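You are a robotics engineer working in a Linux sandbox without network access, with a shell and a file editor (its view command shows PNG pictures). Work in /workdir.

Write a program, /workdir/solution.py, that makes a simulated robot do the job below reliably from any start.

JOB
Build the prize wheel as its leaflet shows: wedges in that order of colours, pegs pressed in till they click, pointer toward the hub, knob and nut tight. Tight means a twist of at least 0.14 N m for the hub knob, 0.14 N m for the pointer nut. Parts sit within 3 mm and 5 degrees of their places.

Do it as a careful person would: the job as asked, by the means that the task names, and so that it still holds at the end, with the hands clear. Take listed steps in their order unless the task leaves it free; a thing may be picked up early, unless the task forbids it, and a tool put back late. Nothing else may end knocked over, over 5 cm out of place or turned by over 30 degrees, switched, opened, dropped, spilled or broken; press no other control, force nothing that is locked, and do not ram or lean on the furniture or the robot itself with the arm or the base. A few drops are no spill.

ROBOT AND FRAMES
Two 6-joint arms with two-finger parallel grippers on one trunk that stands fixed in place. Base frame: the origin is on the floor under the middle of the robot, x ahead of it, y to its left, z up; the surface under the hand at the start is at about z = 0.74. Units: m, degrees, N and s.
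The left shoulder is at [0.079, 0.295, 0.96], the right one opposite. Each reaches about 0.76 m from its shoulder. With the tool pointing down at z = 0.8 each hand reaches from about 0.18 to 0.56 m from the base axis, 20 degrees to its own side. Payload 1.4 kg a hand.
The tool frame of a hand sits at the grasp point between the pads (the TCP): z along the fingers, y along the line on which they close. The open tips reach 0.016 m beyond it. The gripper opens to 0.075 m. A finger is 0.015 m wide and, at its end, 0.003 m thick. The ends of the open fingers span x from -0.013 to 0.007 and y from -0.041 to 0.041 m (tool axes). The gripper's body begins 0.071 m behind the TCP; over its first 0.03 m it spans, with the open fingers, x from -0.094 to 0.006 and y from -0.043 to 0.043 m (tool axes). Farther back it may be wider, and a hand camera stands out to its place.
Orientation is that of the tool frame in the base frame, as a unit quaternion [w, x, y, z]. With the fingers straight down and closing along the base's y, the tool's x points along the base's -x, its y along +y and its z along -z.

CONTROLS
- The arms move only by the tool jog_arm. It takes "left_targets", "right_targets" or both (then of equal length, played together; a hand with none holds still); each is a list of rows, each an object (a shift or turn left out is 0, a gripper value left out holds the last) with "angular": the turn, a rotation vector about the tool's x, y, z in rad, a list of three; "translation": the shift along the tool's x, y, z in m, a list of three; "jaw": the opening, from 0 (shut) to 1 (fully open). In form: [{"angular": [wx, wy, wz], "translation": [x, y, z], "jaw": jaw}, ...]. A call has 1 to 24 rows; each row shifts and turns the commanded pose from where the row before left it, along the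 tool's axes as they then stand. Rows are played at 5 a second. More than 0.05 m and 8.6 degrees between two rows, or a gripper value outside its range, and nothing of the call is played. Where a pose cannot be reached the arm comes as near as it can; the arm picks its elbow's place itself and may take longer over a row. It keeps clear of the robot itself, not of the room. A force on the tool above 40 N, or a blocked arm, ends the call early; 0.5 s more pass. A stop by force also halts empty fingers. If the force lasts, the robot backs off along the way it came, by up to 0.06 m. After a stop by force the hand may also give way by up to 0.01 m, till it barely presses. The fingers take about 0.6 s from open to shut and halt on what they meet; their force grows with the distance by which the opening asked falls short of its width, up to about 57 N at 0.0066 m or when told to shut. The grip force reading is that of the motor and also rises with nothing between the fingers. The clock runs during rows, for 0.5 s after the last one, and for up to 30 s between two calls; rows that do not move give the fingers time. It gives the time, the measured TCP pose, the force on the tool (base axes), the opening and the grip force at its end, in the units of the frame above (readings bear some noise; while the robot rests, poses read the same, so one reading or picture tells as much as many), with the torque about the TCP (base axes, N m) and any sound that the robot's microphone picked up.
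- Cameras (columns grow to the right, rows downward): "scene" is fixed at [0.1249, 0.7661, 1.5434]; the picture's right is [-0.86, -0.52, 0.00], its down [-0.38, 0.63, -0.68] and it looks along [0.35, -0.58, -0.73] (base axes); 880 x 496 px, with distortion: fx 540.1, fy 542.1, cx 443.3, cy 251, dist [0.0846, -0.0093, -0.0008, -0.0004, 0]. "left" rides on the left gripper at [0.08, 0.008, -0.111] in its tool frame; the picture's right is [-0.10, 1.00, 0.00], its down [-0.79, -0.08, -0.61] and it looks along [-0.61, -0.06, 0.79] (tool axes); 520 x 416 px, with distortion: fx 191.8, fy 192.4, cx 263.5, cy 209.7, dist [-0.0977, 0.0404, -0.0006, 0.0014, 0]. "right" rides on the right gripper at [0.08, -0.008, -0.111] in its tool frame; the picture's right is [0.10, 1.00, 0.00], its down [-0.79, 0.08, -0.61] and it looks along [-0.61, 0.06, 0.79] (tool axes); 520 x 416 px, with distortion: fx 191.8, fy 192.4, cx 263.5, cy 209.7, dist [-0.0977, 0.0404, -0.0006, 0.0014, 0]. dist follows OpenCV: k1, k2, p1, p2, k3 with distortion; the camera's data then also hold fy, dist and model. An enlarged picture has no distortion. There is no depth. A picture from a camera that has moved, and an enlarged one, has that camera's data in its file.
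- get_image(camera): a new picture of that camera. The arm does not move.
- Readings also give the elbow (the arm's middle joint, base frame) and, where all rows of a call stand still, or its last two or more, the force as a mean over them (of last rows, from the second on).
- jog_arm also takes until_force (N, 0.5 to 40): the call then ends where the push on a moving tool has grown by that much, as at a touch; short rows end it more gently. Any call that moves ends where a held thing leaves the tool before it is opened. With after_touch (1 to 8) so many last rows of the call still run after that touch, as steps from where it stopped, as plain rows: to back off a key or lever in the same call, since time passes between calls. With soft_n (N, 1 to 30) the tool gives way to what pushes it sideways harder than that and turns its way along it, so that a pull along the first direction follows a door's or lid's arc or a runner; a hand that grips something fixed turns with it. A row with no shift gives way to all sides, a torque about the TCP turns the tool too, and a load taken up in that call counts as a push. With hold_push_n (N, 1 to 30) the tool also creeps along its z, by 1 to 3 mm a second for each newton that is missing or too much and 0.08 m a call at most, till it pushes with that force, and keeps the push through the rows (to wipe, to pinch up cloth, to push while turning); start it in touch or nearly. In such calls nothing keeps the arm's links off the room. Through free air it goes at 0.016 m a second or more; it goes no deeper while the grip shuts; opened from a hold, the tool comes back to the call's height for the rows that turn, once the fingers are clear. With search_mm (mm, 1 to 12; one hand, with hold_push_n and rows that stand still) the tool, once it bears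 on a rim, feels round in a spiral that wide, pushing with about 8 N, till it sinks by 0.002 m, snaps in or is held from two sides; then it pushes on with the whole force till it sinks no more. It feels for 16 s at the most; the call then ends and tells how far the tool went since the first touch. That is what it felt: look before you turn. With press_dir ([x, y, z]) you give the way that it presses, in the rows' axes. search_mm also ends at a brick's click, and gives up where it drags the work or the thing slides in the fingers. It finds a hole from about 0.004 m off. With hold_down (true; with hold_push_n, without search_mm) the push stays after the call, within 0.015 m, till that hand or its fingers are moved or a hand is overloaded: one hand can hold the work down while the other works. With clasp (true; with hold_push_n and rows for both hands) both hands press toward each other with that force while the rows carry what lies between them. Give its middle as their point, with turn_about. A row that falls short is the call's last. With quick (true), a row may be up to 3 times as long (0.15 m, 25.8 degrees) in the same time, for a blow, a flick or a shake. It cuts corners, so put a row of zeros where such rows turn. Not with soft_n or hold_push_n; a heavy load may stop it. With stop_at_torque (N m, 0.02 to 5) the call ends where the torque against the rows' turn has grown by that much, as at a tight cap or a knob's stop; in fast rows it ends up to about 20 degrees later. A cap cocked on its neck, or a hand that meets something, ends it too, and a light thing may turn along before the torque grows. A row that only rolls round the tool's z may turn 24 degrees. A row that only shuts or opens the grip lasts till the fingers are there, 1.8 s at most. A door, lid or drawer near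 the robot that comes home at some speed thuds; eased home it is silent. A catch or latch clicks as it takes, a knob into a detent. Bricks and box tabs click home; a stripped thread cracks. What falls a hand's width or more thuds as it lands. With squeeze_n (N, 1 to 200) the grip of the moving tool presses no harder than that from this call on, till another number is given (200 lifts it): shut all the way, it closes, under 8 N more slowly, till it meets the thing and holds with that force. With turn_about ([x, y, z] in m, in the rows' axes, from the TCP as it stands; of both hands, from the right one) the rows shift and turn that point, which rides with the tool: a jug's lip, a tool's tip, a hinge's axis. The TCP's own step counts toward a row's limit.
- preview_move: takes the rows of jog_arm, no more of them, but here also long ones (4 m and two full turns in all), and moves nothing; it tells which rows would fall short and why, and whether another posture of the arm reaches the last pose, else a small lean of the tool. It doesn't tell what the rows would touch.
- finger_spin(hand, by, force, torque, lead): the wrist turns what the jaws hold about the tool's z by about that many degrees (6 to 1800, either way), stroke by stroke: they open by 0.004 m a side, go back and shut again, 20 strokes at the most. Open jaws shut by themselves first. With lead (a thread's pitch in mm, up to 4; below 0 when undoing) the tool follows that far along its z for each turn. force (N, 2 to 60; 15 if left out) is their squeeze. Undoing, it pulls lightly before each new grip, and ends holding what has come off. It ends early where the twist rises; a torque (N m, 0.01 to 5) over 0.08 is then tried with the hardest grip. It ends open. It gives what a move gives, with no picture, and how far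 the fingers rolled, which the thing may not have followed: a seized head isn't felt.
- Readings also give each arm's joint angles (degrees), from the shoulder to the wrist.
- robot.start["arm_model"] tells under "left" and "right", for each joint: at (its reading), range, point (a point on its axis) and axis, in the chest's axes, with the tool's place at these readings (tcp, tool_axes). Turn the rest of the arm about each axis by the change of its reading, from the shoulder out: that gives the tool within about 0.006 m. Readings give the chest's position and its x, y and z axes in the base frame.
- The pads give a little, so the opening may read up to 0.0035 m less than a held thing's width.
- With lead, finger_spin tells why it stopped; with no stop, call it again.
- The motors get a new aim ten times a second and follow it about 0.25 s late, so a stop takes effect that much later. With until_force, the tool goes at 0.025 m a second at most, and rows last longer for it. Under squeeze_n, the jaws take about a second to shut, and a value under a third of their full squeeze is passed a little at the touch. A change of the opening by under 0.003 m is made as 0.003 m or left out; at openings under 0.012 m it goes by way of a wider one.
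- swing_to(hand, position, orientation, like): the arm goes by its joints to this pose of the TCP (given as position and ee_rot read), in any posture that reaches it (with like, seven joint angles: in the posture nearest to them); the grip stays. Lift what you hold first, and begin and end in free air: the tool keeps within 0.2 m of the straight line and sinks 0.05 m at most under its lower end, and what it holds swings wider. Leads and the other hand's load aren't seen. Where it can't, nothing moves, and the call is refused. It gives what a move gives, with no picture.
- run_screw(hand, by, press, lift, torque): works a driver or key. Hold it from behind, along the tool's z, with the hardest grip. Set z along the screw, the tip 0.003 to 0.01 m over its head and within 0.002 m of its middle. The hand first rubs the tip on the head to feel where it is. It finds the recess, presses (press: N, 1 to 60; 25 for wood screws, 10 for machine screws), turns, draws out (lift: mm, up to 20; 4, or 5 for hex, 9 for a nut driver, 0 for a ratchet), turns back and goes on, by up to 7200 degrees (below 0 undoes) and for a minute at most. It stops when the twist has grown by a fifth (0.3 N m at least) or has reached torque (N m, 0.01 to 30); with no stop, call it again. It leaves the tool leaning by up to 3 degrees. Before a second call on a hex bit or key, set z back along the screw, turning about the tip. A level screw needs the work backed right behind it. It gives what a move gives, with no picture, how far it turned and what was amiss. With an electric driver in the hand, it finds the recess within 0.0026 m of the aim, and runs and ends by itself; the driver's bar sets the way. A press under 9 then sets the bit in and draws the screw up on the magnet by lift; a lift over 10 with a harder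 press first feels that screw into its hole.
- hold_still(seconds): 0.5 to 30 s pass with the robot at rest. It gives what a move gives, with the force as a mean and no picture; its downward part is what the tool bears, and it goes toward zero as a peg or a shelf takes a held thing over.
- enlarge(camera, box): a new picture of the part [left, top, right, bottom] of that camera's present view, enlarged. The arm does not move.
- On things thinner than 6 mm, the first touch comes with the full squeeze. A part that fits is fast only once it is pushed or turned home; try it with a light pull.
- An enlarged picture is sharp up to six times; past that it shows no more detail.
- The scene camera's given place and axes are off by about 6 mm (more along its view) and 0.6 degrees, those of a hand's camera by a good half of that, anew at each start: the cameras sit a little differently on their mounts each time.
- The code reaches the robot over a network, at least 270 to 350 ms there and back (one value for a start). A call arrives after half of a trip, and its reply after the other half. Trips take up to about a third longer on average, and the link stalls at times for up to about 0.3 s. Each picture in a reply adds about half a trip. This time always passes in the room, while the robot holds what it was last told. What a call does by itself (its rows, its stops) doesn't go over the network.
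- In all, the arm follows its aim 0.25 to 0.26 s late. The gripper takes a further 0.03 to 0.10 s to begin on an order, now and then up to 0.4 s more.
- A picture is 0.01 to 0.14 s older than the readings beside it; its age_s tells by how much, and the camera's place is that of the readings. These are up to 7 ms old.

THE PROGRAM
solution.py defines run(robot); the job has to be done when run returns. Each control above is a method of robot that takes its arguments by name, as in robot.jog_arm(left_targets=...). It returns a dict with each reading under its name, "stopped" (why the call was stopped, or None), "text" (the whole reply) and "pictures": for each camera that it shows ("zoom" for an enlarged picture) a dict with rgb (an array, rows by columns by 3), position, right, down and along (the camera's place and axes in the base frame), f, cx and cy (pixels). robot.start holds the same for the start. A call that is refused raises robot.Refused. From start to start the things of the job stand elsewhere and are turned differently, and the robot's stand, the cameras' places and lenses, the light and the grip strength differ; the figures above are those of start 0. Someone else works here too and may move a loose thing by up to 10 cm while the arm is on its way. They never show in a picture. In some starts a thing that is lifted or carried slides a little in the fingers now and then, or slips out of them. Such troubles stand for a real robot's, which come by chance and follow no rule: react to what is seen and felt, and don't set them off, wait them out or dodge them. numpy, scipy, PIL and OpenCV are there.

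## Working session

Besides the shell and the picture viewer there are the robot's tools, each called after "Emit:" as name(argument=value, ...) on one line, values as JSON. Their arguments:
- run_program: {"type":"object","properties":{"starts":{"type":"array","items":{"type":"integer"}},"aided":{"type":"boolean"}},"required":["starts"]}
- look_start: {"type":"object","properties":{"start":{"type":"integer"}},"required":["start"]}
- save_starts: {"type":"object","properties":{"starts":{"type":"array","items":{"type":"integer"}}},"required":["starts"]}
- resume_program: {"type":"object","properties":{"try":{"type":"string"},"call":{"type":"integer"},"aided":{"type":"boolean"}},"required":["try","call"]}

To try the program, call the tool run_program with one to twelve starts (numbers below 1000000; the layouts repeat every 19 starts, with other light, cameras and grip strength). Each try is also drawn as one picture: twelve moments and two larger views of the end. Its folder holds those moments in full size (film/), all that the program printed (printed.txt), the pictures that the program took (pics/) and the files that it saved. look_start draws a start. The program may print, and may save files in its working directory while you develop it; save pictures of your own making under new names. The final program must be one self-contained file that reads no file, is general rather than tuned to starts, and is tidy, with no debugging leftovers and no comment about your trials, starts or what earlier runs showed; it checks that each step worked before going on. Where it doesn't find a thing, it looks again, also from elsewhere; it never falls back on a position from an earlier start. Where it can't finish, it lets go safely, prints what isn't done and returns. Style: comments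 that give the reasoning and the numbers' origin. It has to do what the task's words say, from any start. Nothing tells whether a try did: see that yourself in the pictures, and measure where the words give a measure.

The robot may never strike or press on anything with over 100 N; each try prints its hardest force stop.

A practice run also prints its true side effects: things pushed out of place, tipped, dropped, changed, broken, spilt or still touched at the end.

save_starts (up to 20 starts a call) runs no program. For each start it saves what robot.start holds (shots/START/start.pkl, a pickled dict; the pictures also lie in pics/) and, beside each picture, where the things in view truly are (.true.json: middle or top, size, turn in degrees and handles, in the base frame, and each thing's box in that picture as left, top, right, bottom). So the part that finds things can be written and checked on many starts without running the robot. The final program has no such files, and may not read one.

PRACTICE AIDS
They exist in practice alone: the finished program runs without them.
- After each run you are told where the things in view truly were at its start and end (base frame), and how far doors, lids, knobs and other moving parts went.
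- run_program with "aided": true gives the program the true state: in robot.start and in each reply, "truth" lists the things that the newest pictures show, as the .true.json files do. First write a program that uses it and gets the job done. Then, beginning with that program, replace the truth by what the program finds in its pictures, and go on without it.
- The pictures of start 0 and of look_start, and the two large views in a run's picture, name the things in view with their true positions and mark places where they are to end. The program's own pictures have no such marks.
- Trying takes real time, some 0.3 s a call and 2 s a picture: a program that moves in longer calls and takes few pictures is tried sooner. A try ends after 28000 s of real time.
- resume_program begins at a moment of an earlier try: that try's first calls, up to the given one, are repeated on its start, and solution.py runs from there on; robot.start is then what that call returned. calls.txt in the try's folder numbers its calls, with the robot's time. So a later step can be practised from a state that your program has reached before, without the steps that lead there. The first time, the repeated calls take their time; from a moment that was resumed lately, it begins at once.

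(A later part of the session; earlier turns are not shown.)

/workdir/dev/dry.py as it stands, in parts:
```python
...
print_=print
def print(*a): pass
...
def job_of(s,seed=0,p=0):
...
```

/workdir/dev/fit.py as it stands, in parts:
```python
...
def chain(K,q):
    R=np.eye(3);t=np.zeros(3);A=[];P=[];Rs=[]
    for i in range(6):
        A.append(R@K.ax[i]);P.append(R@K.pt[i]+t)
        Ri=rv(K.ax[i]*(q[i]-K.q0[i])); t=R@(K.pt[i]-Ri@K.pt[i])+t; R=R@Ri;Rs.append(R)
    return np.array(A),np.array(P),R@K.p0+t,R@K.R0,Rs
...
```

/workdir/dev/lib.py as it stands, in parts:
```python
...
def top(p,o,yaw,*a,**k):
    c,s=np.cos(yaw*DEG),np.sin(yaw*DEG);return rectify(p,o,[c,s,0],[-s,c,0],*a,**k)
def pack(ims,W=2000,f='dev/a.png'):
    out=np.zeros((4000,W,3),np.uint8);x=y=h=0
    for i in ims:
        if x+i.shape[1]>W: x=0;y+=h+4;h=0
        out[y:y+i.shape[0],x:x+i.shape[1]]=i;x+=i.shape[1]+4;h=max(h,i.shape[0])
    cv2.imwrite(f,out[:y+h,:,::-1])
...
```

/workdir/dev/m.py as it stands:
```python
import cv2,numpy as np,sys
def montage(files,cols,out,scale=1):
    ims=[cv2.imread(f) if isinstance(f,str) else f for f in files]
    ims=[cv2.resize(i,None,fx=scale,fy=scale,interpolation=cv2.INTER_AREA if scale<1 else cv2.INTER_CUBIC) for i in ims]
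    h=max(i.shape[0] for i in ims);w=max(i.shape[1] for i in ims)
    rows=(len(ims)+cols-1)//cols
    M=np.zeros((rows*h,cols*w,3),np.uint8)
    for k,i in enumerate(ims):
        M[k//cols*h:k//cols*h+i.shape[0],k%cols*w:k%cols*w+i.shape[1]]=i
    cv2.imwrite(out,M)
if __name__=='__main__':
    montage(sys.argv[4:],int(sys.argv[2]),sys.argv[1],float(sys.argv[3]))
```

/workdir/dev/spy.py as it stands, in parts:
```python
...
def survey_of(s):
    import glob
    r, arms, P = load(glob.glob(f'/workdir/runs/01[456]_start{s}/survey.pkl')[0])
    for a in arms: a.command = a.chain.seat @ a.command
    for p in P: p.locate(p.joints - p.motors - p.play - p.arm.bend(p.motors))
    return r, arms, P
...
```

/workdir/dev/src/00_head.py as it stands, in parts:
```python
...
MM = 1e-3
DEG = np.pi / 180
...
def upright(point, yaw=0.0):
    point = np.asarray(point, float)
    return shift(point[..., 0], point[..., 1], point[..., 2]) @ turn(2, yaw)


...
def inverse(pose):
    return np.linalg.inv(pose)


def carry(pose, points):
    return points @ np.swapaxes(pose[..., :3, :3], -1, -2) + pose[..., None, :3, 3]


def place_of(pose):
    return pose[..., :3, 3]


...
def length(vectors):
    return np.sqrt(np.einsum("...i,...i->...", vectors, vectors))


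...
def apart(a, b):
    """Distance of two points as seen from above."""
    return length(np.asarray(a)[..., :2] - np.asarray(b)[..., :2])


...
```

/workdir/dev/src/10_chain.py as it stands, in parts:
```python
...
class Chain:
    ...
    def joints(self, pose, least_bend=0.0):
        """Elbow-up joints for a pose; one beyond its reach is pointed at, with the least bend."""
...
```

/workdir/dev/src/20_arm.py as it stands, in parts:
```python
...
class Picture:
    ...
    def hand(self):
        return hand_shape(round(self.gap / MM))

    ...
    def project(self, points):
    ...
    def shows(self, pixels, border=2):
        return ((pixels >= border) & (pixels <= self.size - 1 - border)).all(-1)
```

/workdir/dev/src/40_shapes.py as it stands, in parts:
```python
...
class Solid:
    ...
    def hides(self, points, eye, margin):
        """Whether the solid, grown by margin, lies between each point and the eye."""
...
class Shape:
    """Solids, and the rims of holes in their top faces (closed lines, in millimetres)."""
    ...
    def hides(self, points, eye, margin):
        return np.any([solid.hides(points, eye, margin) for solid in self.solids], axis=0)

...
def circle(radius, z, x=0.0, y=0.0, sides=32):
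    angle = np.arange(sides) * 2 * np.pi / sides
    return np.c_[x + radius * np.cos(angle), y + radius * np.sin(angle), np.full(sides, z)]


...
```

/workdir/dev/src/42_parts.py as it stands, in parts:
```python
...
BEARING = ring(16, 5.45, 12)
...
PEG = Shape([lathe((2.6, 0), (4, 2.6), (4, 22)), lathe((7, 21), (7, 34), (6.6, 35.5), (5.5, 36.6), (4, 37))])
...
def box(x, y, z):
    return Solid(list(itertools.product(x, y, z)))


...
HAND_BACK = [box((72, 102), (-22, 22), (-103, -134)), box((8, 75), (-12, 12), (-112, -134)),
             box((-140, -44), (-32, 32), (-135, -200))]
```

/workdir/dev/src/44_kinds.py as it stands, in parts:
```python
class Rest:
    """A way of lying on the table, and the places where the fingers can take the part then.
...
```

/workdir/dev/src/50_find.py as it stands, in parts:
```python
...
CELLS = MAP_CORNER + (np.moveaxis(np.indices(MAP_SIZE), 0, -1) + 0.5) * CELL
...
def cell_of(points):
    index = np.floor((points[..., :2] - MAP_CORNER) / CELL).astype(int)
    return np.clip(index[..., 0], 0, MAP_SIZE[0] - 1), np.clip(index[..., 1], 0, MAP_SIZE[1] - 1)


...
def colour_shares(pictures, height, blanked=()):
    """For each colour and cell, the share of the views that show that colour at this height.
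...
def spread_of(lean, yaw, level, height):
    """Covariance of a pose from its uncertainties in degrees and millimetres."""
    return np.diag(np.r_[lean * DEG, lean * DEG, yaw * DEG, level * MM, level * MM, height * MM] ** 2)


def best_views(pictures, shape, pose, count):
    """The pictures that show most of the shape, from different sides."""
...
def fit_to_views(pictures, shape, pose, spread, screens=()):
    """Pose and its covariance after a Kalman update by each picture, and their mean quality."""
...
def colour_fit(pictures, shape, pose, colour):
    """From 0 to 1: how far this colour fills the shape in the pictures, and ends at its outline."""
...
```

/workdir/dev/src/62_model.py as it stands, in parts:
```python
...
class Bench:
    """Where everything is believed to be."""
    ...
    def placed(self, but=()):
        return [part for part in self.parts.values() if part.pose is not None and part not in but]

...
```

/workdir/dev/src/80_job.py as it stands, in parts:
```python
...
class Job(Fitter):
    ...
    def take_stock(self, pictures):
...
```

View /workdir/dev/a.png

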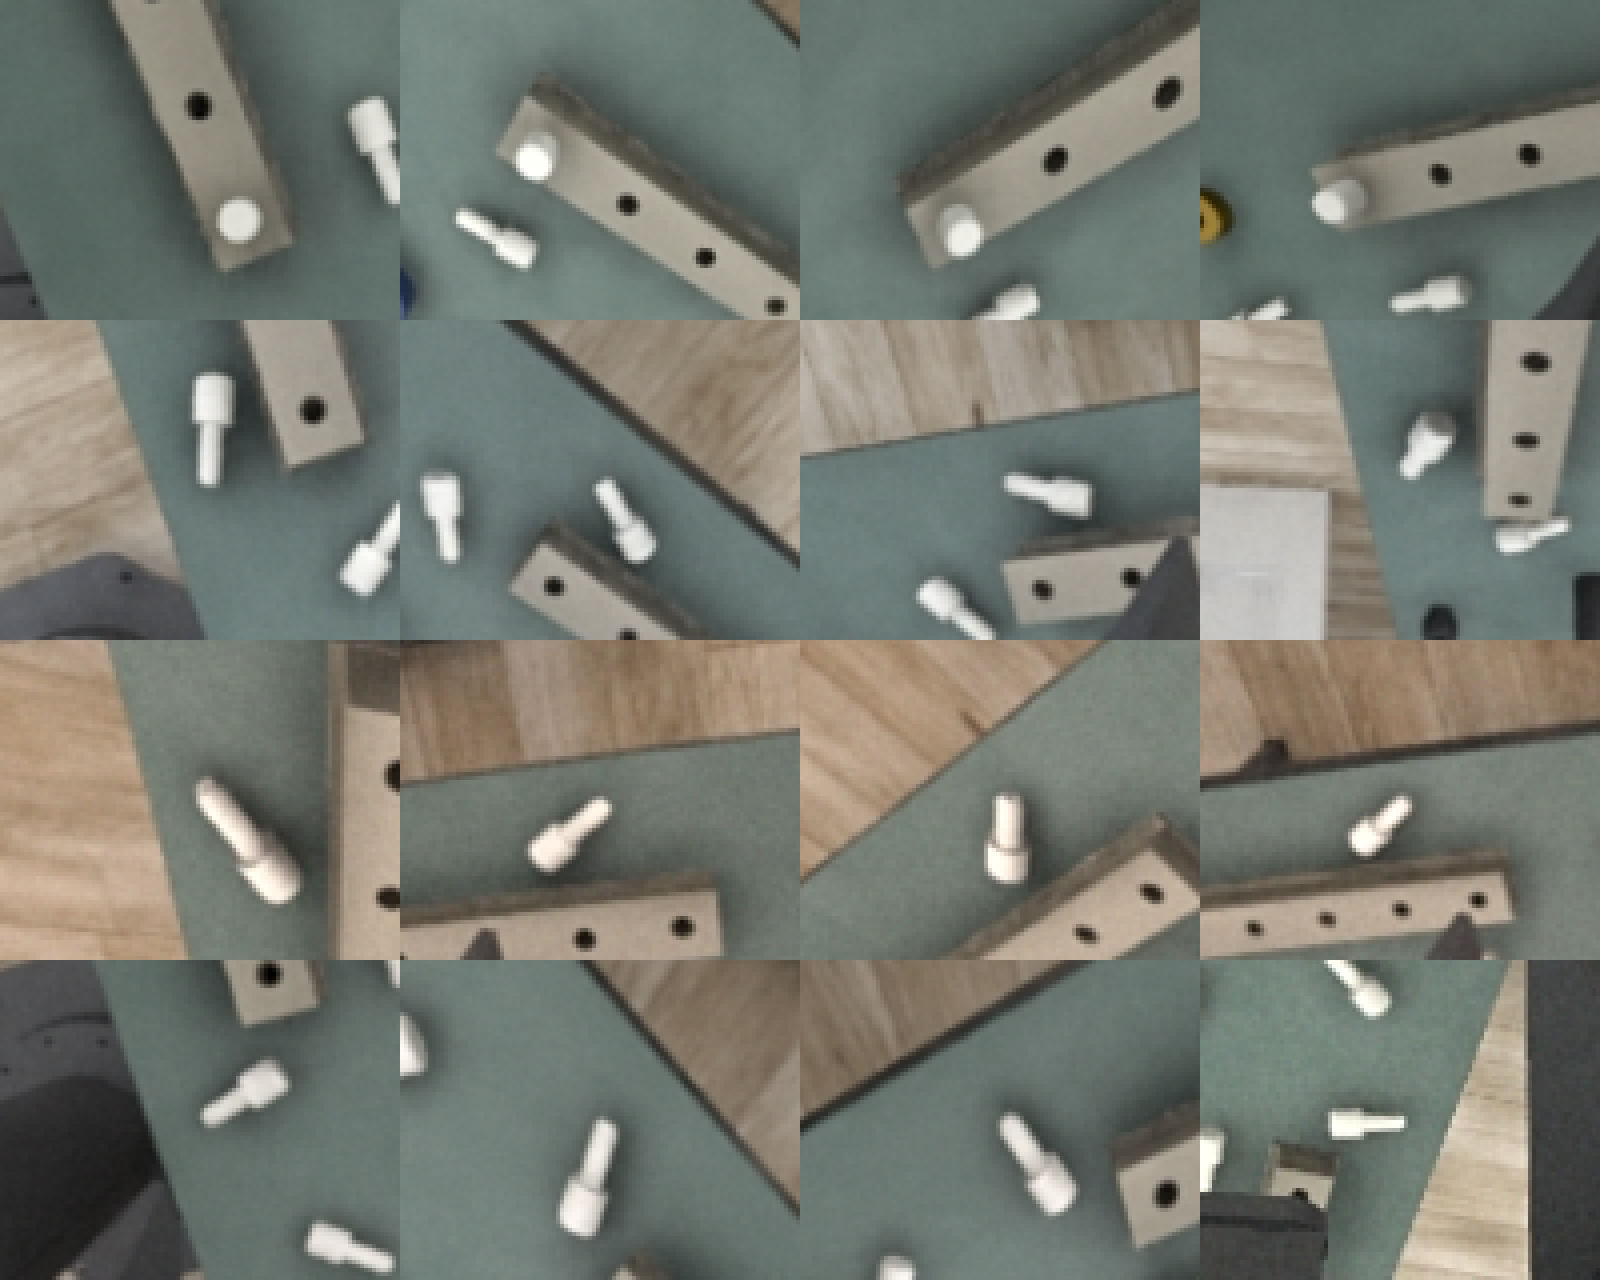

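```bash
cd /workdir; cat > dev/t.py <<'EOF'
exec(open('dev/dry.py').read().split("if __name__")[0])
J=job_of(9);a=J.arms[1];c=a.chain;print_(c.upper,c.fore,c.wrist,c.tool,c.shoulder,c.limits/DEG)
for t in (42,46,48,50,51):
    R=Rest([(0,0,2.5,32,(0,))],tilts=(t,));d=np.arange(.6,.75,.001)
    T=upright(np.c_[c.base[0]+d,c.base[1]+0*d,0*d])@R.grips[0]
    q=c.joints(T);b=(q[:,2]-c.crook)/DEG
    print_(t,[round(d[b>k].max(),3) for k in (30,20,15,10,5)],q[np.argmin(abs(b-15))]/DEG,'cam z',carry(T[0],HAND_BACK[0].corners)[:,2].min())
for s in range(19):
    J=job_of(s);B=J.bench
    print_(s,[(p.name,round(min(apart(place_of(p.pose),a.chain.base) for a in J.arms)*1000)) for p in B.placed() if min(apart(place_of(p.pose),a.chain.base) for a in J.arms)>.6])
J=job_of(4);i,j=cell_of(np.array([.36,.25]));print_((J.bench.fixtures[i-5:i+18,j-10:j+11:5].T/MM).round())
r,arms,P=survey_of(4);job=Job.__new__(Job);job.arms=arms;job.bench=Bench(arms);job.take_stock(P)
for h in (0,12,16,20,22,24,26,28,32):
    print_(h,(colour_shares(P,h*MM)[0][i-5:i+18,j-10:j+11].mean(1)*9.9).astype(int))
EOF
python dev/t.py; cat dev/src/45_fit.py
```

```text
0.26403706179246883 0.2522428591655272 0.074018223898115 [0.044 0.    0.166] 0.020032224040280714 [[-148.  -88.    2.  -88.  -88. -118.]
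 [ 173.  118.  175.   88.   88.  118.]]
42 [np.float64(0.649), np.float64(0.659), np.float64(0.662), np.float64(0.665), np.float64(0.666)] [-0.001 82.233 28.455 28.121 -0.002  0.001] cam z 0.02719599339688731
46 [np.float64(0.664), np.float64(0.674), np.float64(0.677), np.float64(0.68), np.float64(0.681)] [-0.001 83.509 28.095 23.205 -0.002  0.001] cam z 0.016695537807320936
48 [np.float64(0.671), np.float64(0.681), np.float64(0.684), np.float64(0.687), np.float64(0.688)] [-0.001 84.053 28.198 20.559 -0.002  0.002] cam z 0.011416161880815404
50 [np.float64(0.678), np.float64(0.688), np.float64(0.691), np.float64(0.693), np.float64(0.695)] [-0.001 84.01  29.563 17.237 -0.002  0.002] cam z 0.006125922984487697
51 [np.float64(0.681), np.float64(0.691), np.float64(0.694), np.float64(0.697), np.float64(0.698)] [-0.001 84.899 28.398 16.512 -0.002  0.002] cam z 0.003478743789430569
0 [('disc', 606), ('red wedge', 653)]
1 []
2 [('disc', 619), ('peg 6', 679), ('nut', 670)]
3 [('bearing', 671)]
4 []
5 [('stand', 632), ('disc', 621), ('red wedge', 627), ('green wedge', 634)]
6 [('peg 6', 605), ('post', 605), ('nut', 647)]
7 []
8 [('stand', 638), ('red wedge', 652), ('knob', 699)]
9 [('stand', 617), ('bearing', 685), ('disc', 632), ('peg 5', 684)]
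10 [('stand', 619), ('green wedge', 607)]
11 [('peg 3', 623), ('post', 633)]
12 [('post', 626)]
13 []
14 [('red wedge', 605)]
15 []
16 [('stand', 602)]
17 []
18 [('stand', 608), ('disc', 624), ('red wedge', 625), ('green wedge', 622)]
[[ 0.  0.  0.  0.  0.  0.  0.  0.  0.  0.  0.  0. 19. 22. 25. 28. 31. 34. 37. 40. 43. 46. 49.]
 [ 0.  0.  0.  0.  0.  0.  0.  0.  0.  0.  0.  0. 19. 22. 25. 28. 31. 34. 37. 40. 43. 46. 49.]
 [ 0.  0.  0.  0.  0.  0.  0.  0.  0.  0.  0.  0. 19. 22. 25. 28. 31. 34. 37. 40. 43. 46. 49.]
 [ 0.  0.  0.  0.  0.  0.  0.  0.  0.  0.  0.  0. 19. 22. 25. 28. 31. 34. 37. 40. 43. 46. 49.]
 [ 0.  0.  0.  0.  0.  0.  0.  0.  0.  0.  0. 16. 22. 25. 28. 31. 34. 37. 40. 43. 46. 49. 50.]]
0 [9 9 9 9 9 9 9 9 9 9 9 5 0 0 0 0 0 0 0 0 0 0 0]
12 [9 9 9 9 9 9 9 9 9 6 5 1 0 0 0 0 0 0 0 0 0 0 0]
16 [9 9 9 9 9 9 9 9 6 5 4 1 0 0 0 0 0 0 0 0 0 0 0]
20 [9 9 9 9 9 9 9 6 6 5 3 1 0 0 0 0 0 0 0 0 0 0 0]
22 [9 9 9 9 9 9 8 6 6 4 3 2 0 0 0 0 0 0 0 0 0 0 0]
24 [9 9 9 9 9 9 6 6 5 4 3 2 0 0 0 0 0 0 0 0 0 0 0]
26 [9 9 9 9 9 8 6 6 5 4 3 2 0 0 0 0 0 0 0 0 0 0 0]
28 [9 9 9 9 9 7 5 6 5 4 3 2 0 0 0 0 0 0 0 0 0 0 0]
32 [9 9 9 9 7 5 5 5 4 4 2 2 0 0 0 0 0 0 0 0 0 0 0]
# ---------------------------------------------------------------------------------------------
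# Fitting a shape to the edges in a picture
# ---------------------------------------------------------------------------------------------

EDGE_DIRECTIONS = 8
Sighting = collections.namedtuple("Sighting", "pose information quality")


def edge_strength(across, along):
    """From 0 to 1; slopes count only as far as they run across the line."""
    slope = np.maximum(length(across) - length(along), 0)
    return slope ** 2 / (slope ** 2 + 0.12 ** 2)


def sample(image, pixels):
    pixels = pixels.astype(np.float32)
    return cv2.remap(image, pixels[..., 0], pixels[..., 1], cv2.INTER_LINEAR)


def drawn_lines(picture, shape, pose, screens):
    """Where the shape's lines fall in the picture, their normals there, and how they move with it.

    screens are the (shape, pose) pairs that may stand in the way.
    """
    eye = place_of(picture.pose)
    points, directions = shape.visible_outline(carry(inverse(pose), eye[None])[0])
    points, directions = carry(pose, points), directions @ pose[:3, :3].T
    keep = picture.shows(picture.project(points), 4)
    for other, other_pose in screens:
        back = inverse(other_pose)
        keep[keep] = ~other.hides(carry(back, points[keep]), carry(back, eye[None])[0], 0.3 * MM)
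    points, directions = points[keep], directions[keep]
    pixels = picture.project(points)
    slope = np.stack([picture.project(points + 1e-5 * axis) - pixels for axis in np.eye(3)], -1) / 1e-5
    normals = unit(np.einsum("nij,nj->ni", slope, directions))[:, ::-1] * [1, -1]
    motion = np.concatenate([-slope @ cross_matrix(points - place_of(pose)), slope], -1)
    return pixels, normals, motion


def rough_matches(slopes, pixels, normals, motion, root, scale):
    """The few best of many poses drawn from the prior, as steps from its middle."""
    draws = np.random.default_rng(0).uniform(-2.5, 2.5, (3000, 6)) * np.linspace(0.3, 1, 3000)[:, None] ** 0.3
    steps = draws @ root.T
    some = slice(None, None, len(pixels) // 200 + 1)
    moves = (np.float32(steps) @ np.float32(motion[some]).reshape(-1, 6).T).reshape(len(steps), -1, 2)
    blur = np.clip(0.12 * moves[::10].std(), 0.15 * MM * scale, 6)
    reach = np.abs(moves[::10]).max() + 2 * blur
    low, high = np.maximum(pixels.min(0) - reach, 0).astype(int), (pixels.max(0) + reach).astype(int) + 1
    gx, gy = (slope[low[1]:high[1], low[0]:high[0]] for slope in slopes)
    moved = moves + np.float32(pixels[some] - low)
    direction = np.rint(np.arctan2(normals[some, 1], normals[some, 0]) / np.pi * EDGE_DIRECTIONS)
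    score = np.zeros(len(steps))
    for k in range(EDGE_DIRECTIONS):
        lines = direction % EDGE_DIRECTIONS == k
        if lines.any():
            c, s = np.float32([np.cos(k * np.pi / EDGE_DIRECTIONS), np.sin(k * np.pi / EDGE_DIRECTIONS)])
            strength = edge_strength(c * gx + s * gy, c * gy - s * gx)
            score += sample(cv2.GaussianBlur(strength, (0, 0), blur), moved[:, lines]).sum(1)
    best = []
    for _ in range(3):
        best.append(score.argmax())
        score[length(moves[:, ::7] - moves[best[-1], ::7]).mean(1) < 3 * blur] = -1
    return steps[best], blur


def edges_near(slopes, pixels, normals, reach):
    """Offsets and strengths of the edges along each normal; the strength is 0 but at a peak."""
    offsets = np.arange(-reach, reach + 1.0)
    gx, gy = (sample(slope, pixels[:, None] + offsets[:, None] * normals[:, None]) for slope in slopes)
    c, s = normals.T[:, :, None, None]
    across = c * gx + s * gy
    size, strength = length(across), edge_strength(across, c * gy - s * gx)[:, 1:-1]
    before, here, after = size[:, :-2], size[:, 1:-1], size[:, 2:]
    peak = (here > before) & (here >= after)
    fine = 0.5 * (after - before) / np.maximum(2 * here - before - after, 1e-9)
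    # Beside a strong edge, a faint one is mostly its shadow.
    share = here / np.maximum(cv2.dilate(here, np.ones((1, 9))), 1e-9)
    return offsets[1:-1] + fine * peak, strength * peak * share


def observe(picture, shape, pose, spread, screens=()):
    """Fits the shape near pose, which is uncertain by the covariance spread (turn, then shift).

    Returns the best pose, what the picture tells about it (an inverse covariance), and the share
    of the shape's visible lines that found an edge.
    """
    slopes = picture.slopes
    scale = picture.focal[0] / length(place_of(pose) - place_of(picture.pose))    # pixels per metre
    sharpness = max(0.2 * MM * scale, 0.7)
    pixels, normals, motion = drawn_lines(picture, shape, pose, screens)
    best = Sighting(pose, np.zeros((6, 6)), 0.0)
    if len(pixels) < 20:
        return best
    starts, blur = rough_matches(slopes, pixels, normals, motion, np.linalg.cholesky(spread), scale)
    for step in starts:
        for width in np.geomspace(sharpness + 1.5 * blur, sharpness, 3):
            pixels, normals, motion = drawn_lines(picture, shape, nudged(pose, step), screens)
            if len(pixels) < 20:
                break
            offsets, strength = edges_near(slopes, pixels, normals, int(4 * width) + 2)
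            rows, change = np.einsum("ni,nij->nj", normals, motion), np.zeros(6)
            for _ in range(5):
                pull = strength * np.exp(-0.5 * ((offsets - (rows @ change)[:, None]) / width) ** 2)
                found = pull.sum(1)
                # The errors of neighbouring points go together: all count as some thirty.
                weight = found / (found + 0.2) * min(30 / len(found), 1) / sharpness ** 2
                information = rows.T @ (rows * weight[:, None])
                target = rows.T @ (weight * (pull * offsets).sum(1) / np.maximum(found, 1e-9))
                change = np.linalg.solve(information + inverse(spread), target - np.linalg.solve(spread, step))
            step = step + change
        else:
            quality = np.minimum(found, 1).mean()
            if quality > best.quality:
                best = Sighting(nudged(pose, step), information, quality)
    return best
```

```bash
cd /workdir; cat > dev/t.py <<'EOF'
exec(open('dev/lib.py').read())
r,arms,P=survey_of(11);job=Job.__new__(Job);job.arms=arms;job.bench=Bench(arms);job.take_stock(P)
F=job.bench.fixtures;m=(F>0)&(CELLS[...,0]>.25)&(CELLS[...,0]<.45);c=CELLS[m].mean(0);print(c,np.ptp(CELLS[m],axis=0))
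for L in (90,92,94):
 for w in (12,13,14):
  o=[]
  for h in (14,16,18,20,22,24,26):
    S=Shape([box((-w,w),(-L,L),(0,h))],[circle(4.5,h,y=y) for y in np.arange(-75,76,30)]);T=upright([*c,0],3*DEG)
    V=best_views(P,S,T,4);T,_,q=fit_to_views(V,S,T,spread_of(.1,3,3,.2));o.append(q)
  print(L,w,np.array(o))
print([(p.name,(place_of(p.pose)/MM).round()) for p in job.bench.placed() if p.shape is PEG])
im=cv2.imread('shots/9/pics/000_scene.png')[:,:,::-1]
r,arms,P=survey_of(9)
pt=np.array([.737,-.155,.006])
Q=[p for p in P if p.shows(p.project(pt[None]),30)[0] and not p.hand.hides(carry(inverse(p.tool),pt[None]),place_of(inverse(p.tool)@p.pose),.004)[0]]
Q.sort(key=lambda p:length(place_of(p.pose)-pt));ims=[im]
for p in Q[:6]:
    u,v=p.project(pt[None])[0].astype(int);ims.append(cv2.resize(p.rgb[max(v-30,0):v+30,max(u-37,0):u+37],(296,240)))
pack(ims,1500)
EOF
python dev/t.py
```

```text
[0.369 0.218] [0.048 0.23 ]
90 12 [0.263 0.26  0.274 0.269 0.276 0.278 0.302]
90 13 [0.312 0.321 0.344 0.377 0.382 0.368 0.367]
90 14 [0.409 0.424 0.426 0.435 0.431 0.414 0.413]
92 12 [0.266 0.265 0.273 0.265 0.274 0.288 0.3  ]
92 13 [0.318 0.33  0.351 0.376 0.383 0.377 0.356]
92 14 [0.417 0.428 0.431 0.435 0.433 0.424 0.406]
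94 12 [0.271 0.262 0.276 0.263 0.28  0.28  0.306]
94 13 [0.322 0.324 0.35  0.375 0.388 0.372 0.361]
94 14 [0.422 0.426 0.427 0.436 0.439 0.418 0.405]
[('peg 1', array([432., 104.,   8.])), ('peg 2', array([438., 296.,   7.])), ('peg 3', array([660., 135.,   7.])), ('peg 4', array([424.,  48.,   8.])), ('peg 5', array([427., -67.,   8.])), ('peg 6', array([652., 134.,  18.]))]
```

View /workdir/dev/a.png

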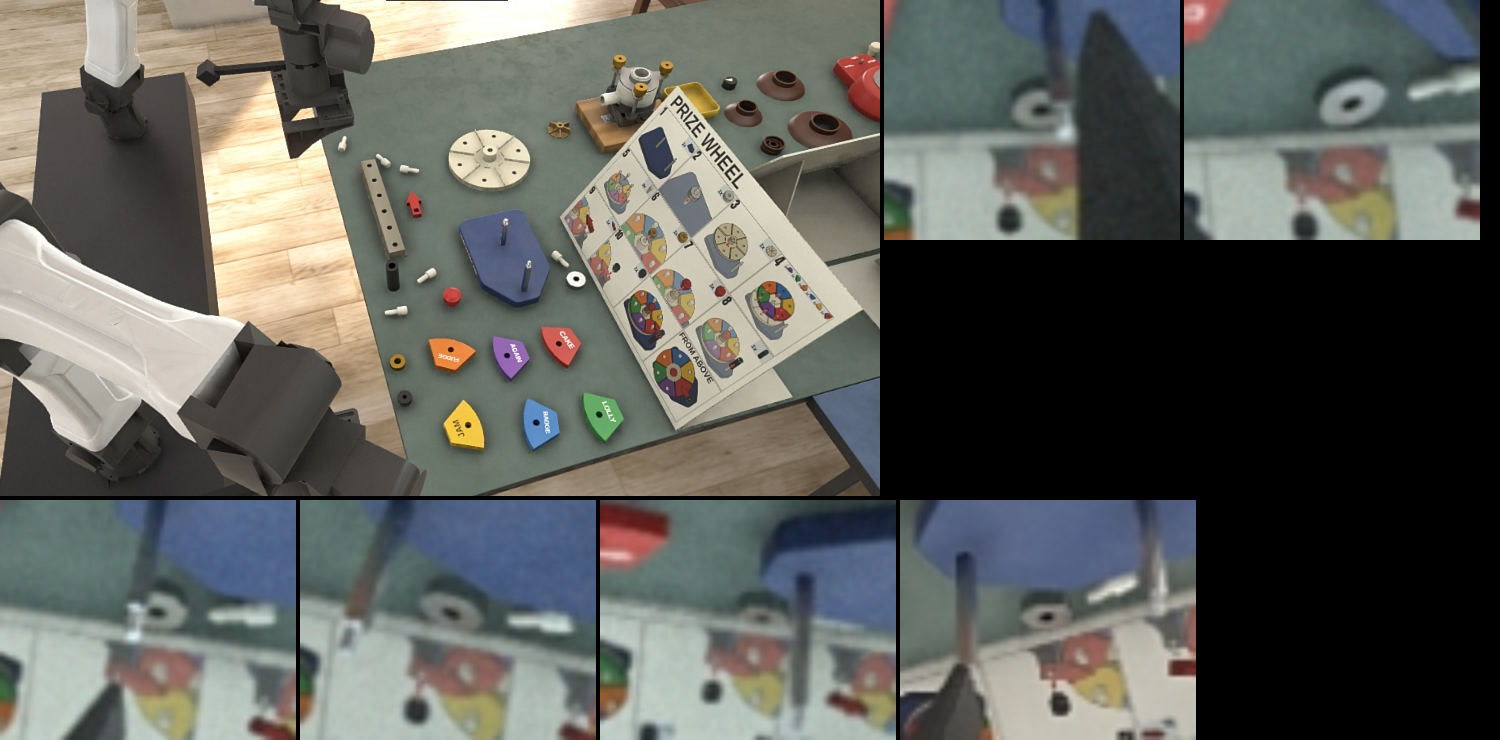

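```bash
cd /workdir; cat > dev/t.py <<'EOF'
exec(open('dev/lib.py').read())
for s in (11,4):
 r,arms,P=survey_of(s);job=Job.__new__(Job);job.arms=arms;job.bench=Bench(arms);job.take_stock(P)
 F=job.bench.fixtures;m=(F>0)&(CELLS[...,0]>.25)&(CELLS[...,0]<.45);c=CELLS[m].mean(0);v=np.linalg.svd(CELLS[m]-c,full_matrices=False)[2][0];yaw=np.arctan2(v[1],v[0])
 print(np.ptp((CELLS[m]-c)@np.array([v,[-v[1],v[0]]]).T,axis=0))
 for L,w in ((110,15),(110,16),(112,15),(112,16),(114,16),(114,17)):
  o=[]
  for h in (16,18,20,22,24,26):
    S=Shape([box((-L,L),(-w,w),(0,h))]);T=upright([*c,0],yaw)
    V=best_views(P,S,T,6);T,_,q=fit_to_views(V,S,T,spread_of(.1,1,2,.2));o.append(q)
  print(L,w,np.array(o))
 ims=[top(p,[*c,.02],yaw/DEG,-130,130,-30,30,k=3,grid=10) for p in V]
pack(ims,1600)
EOF
python dev/t.py
```

```text
[0.231 0.038]
110 15 [0.593 0.564 0.54  0.521 0.502 0.483]
110 16 [0.398 0.401 0.408 0.408 0.406 0.333]
112 15 [0.593 0.561 0.539 0.52  0.502 0.476]
112 16 [0.399 0.4   0.409 0.404 0.402 0.326]
114 16 [0.409 0.41  0.416 0.411 0.416 0.337]
114 17 [0.398 0.413 0.406 0.395 0.379 0.371]
[0.23  0.039]
110 15 [0.607 0.599 0.6   0.597 0.59  0.584]
110 16 [0.333 0.341 0.332 0.311 0.296 0.457]
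112 15 [0.617 0.604 0.6   0.596 0.597 0.593]
112 16 [0.335 0.469 0.335 0.306 0.297 0.47 ]
114 16 [0.338 0.47  0.347 0.311 0.309 0.48 ]
114 17 [0.306 0.308 0.294 0.272 0.249 0.241]
```

View /workdir/dev/a.png

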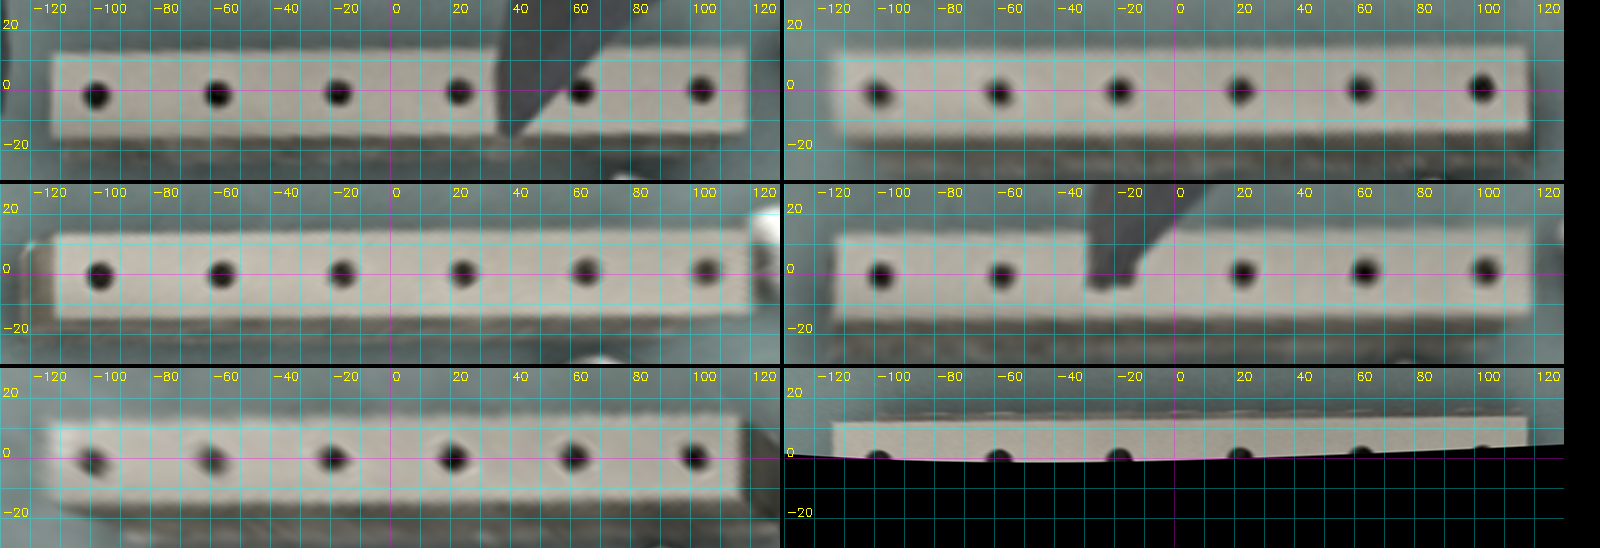

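```bash
cd /workdir; cat > dev/t.py <<'EOF'
exec(open('dev/lib.py').read())
pal=np.array([(60,110,90),(150,120,90),(255,255,255),(0,0,0),(20,20,120),(255,0,0),(255,128,0),(255,255,0),(0,200,0),(0,120,255),(160,0,200),(128,128,128)],np.uint8)
ims=[]
for s,pt in ((9,[.73,-.157,.006]),(3,[.682,.049,.006])):
 r,arms,P=survey_of(s);job=Job.__new__(Job);job.arms=arms;job.bench=Bench(arms);job.take_stock(P);pt=np.array(pt)
 T=upright([*pt[:2],0]);V=best_views(P,BEARING,T,4);T,_,q=fit_to_views(V,BEARING,T,spread_of(.7,1,4,1));print(place_of(T),q,colour_fit(V,BEARING,T,'white'))
 for p in V:
    u,v=p.project(pt[None])[0].astype(int)
    for I in (p.rgb,pal[p.labels]): ims.append(cv2.resize(I[max(v-20,0):v+20,max(u-20,0):u+20],(160,160),interpolation=0))
 i,j=cell_of(pt)
 for h in (3,7,10,12):
    S=colour_shares(P,h*MM)[:,i-20:i+20,j-20:j+20]
    for I in (S[2],1-S[0]): ims.append(cv2.resize(np.dstack([I*255]*3).astype(np.uint8),(160,160),interpolation=0))
pack(ims,8*164)
EOF
python dev/t.py
```

```text
[ 0.721 -0.152 -0.   ] 0.6528360291039125 0.5928516706308947
[ 0.682  0.049 -0.   ] 0.767065425816279 0.791618333395199
```

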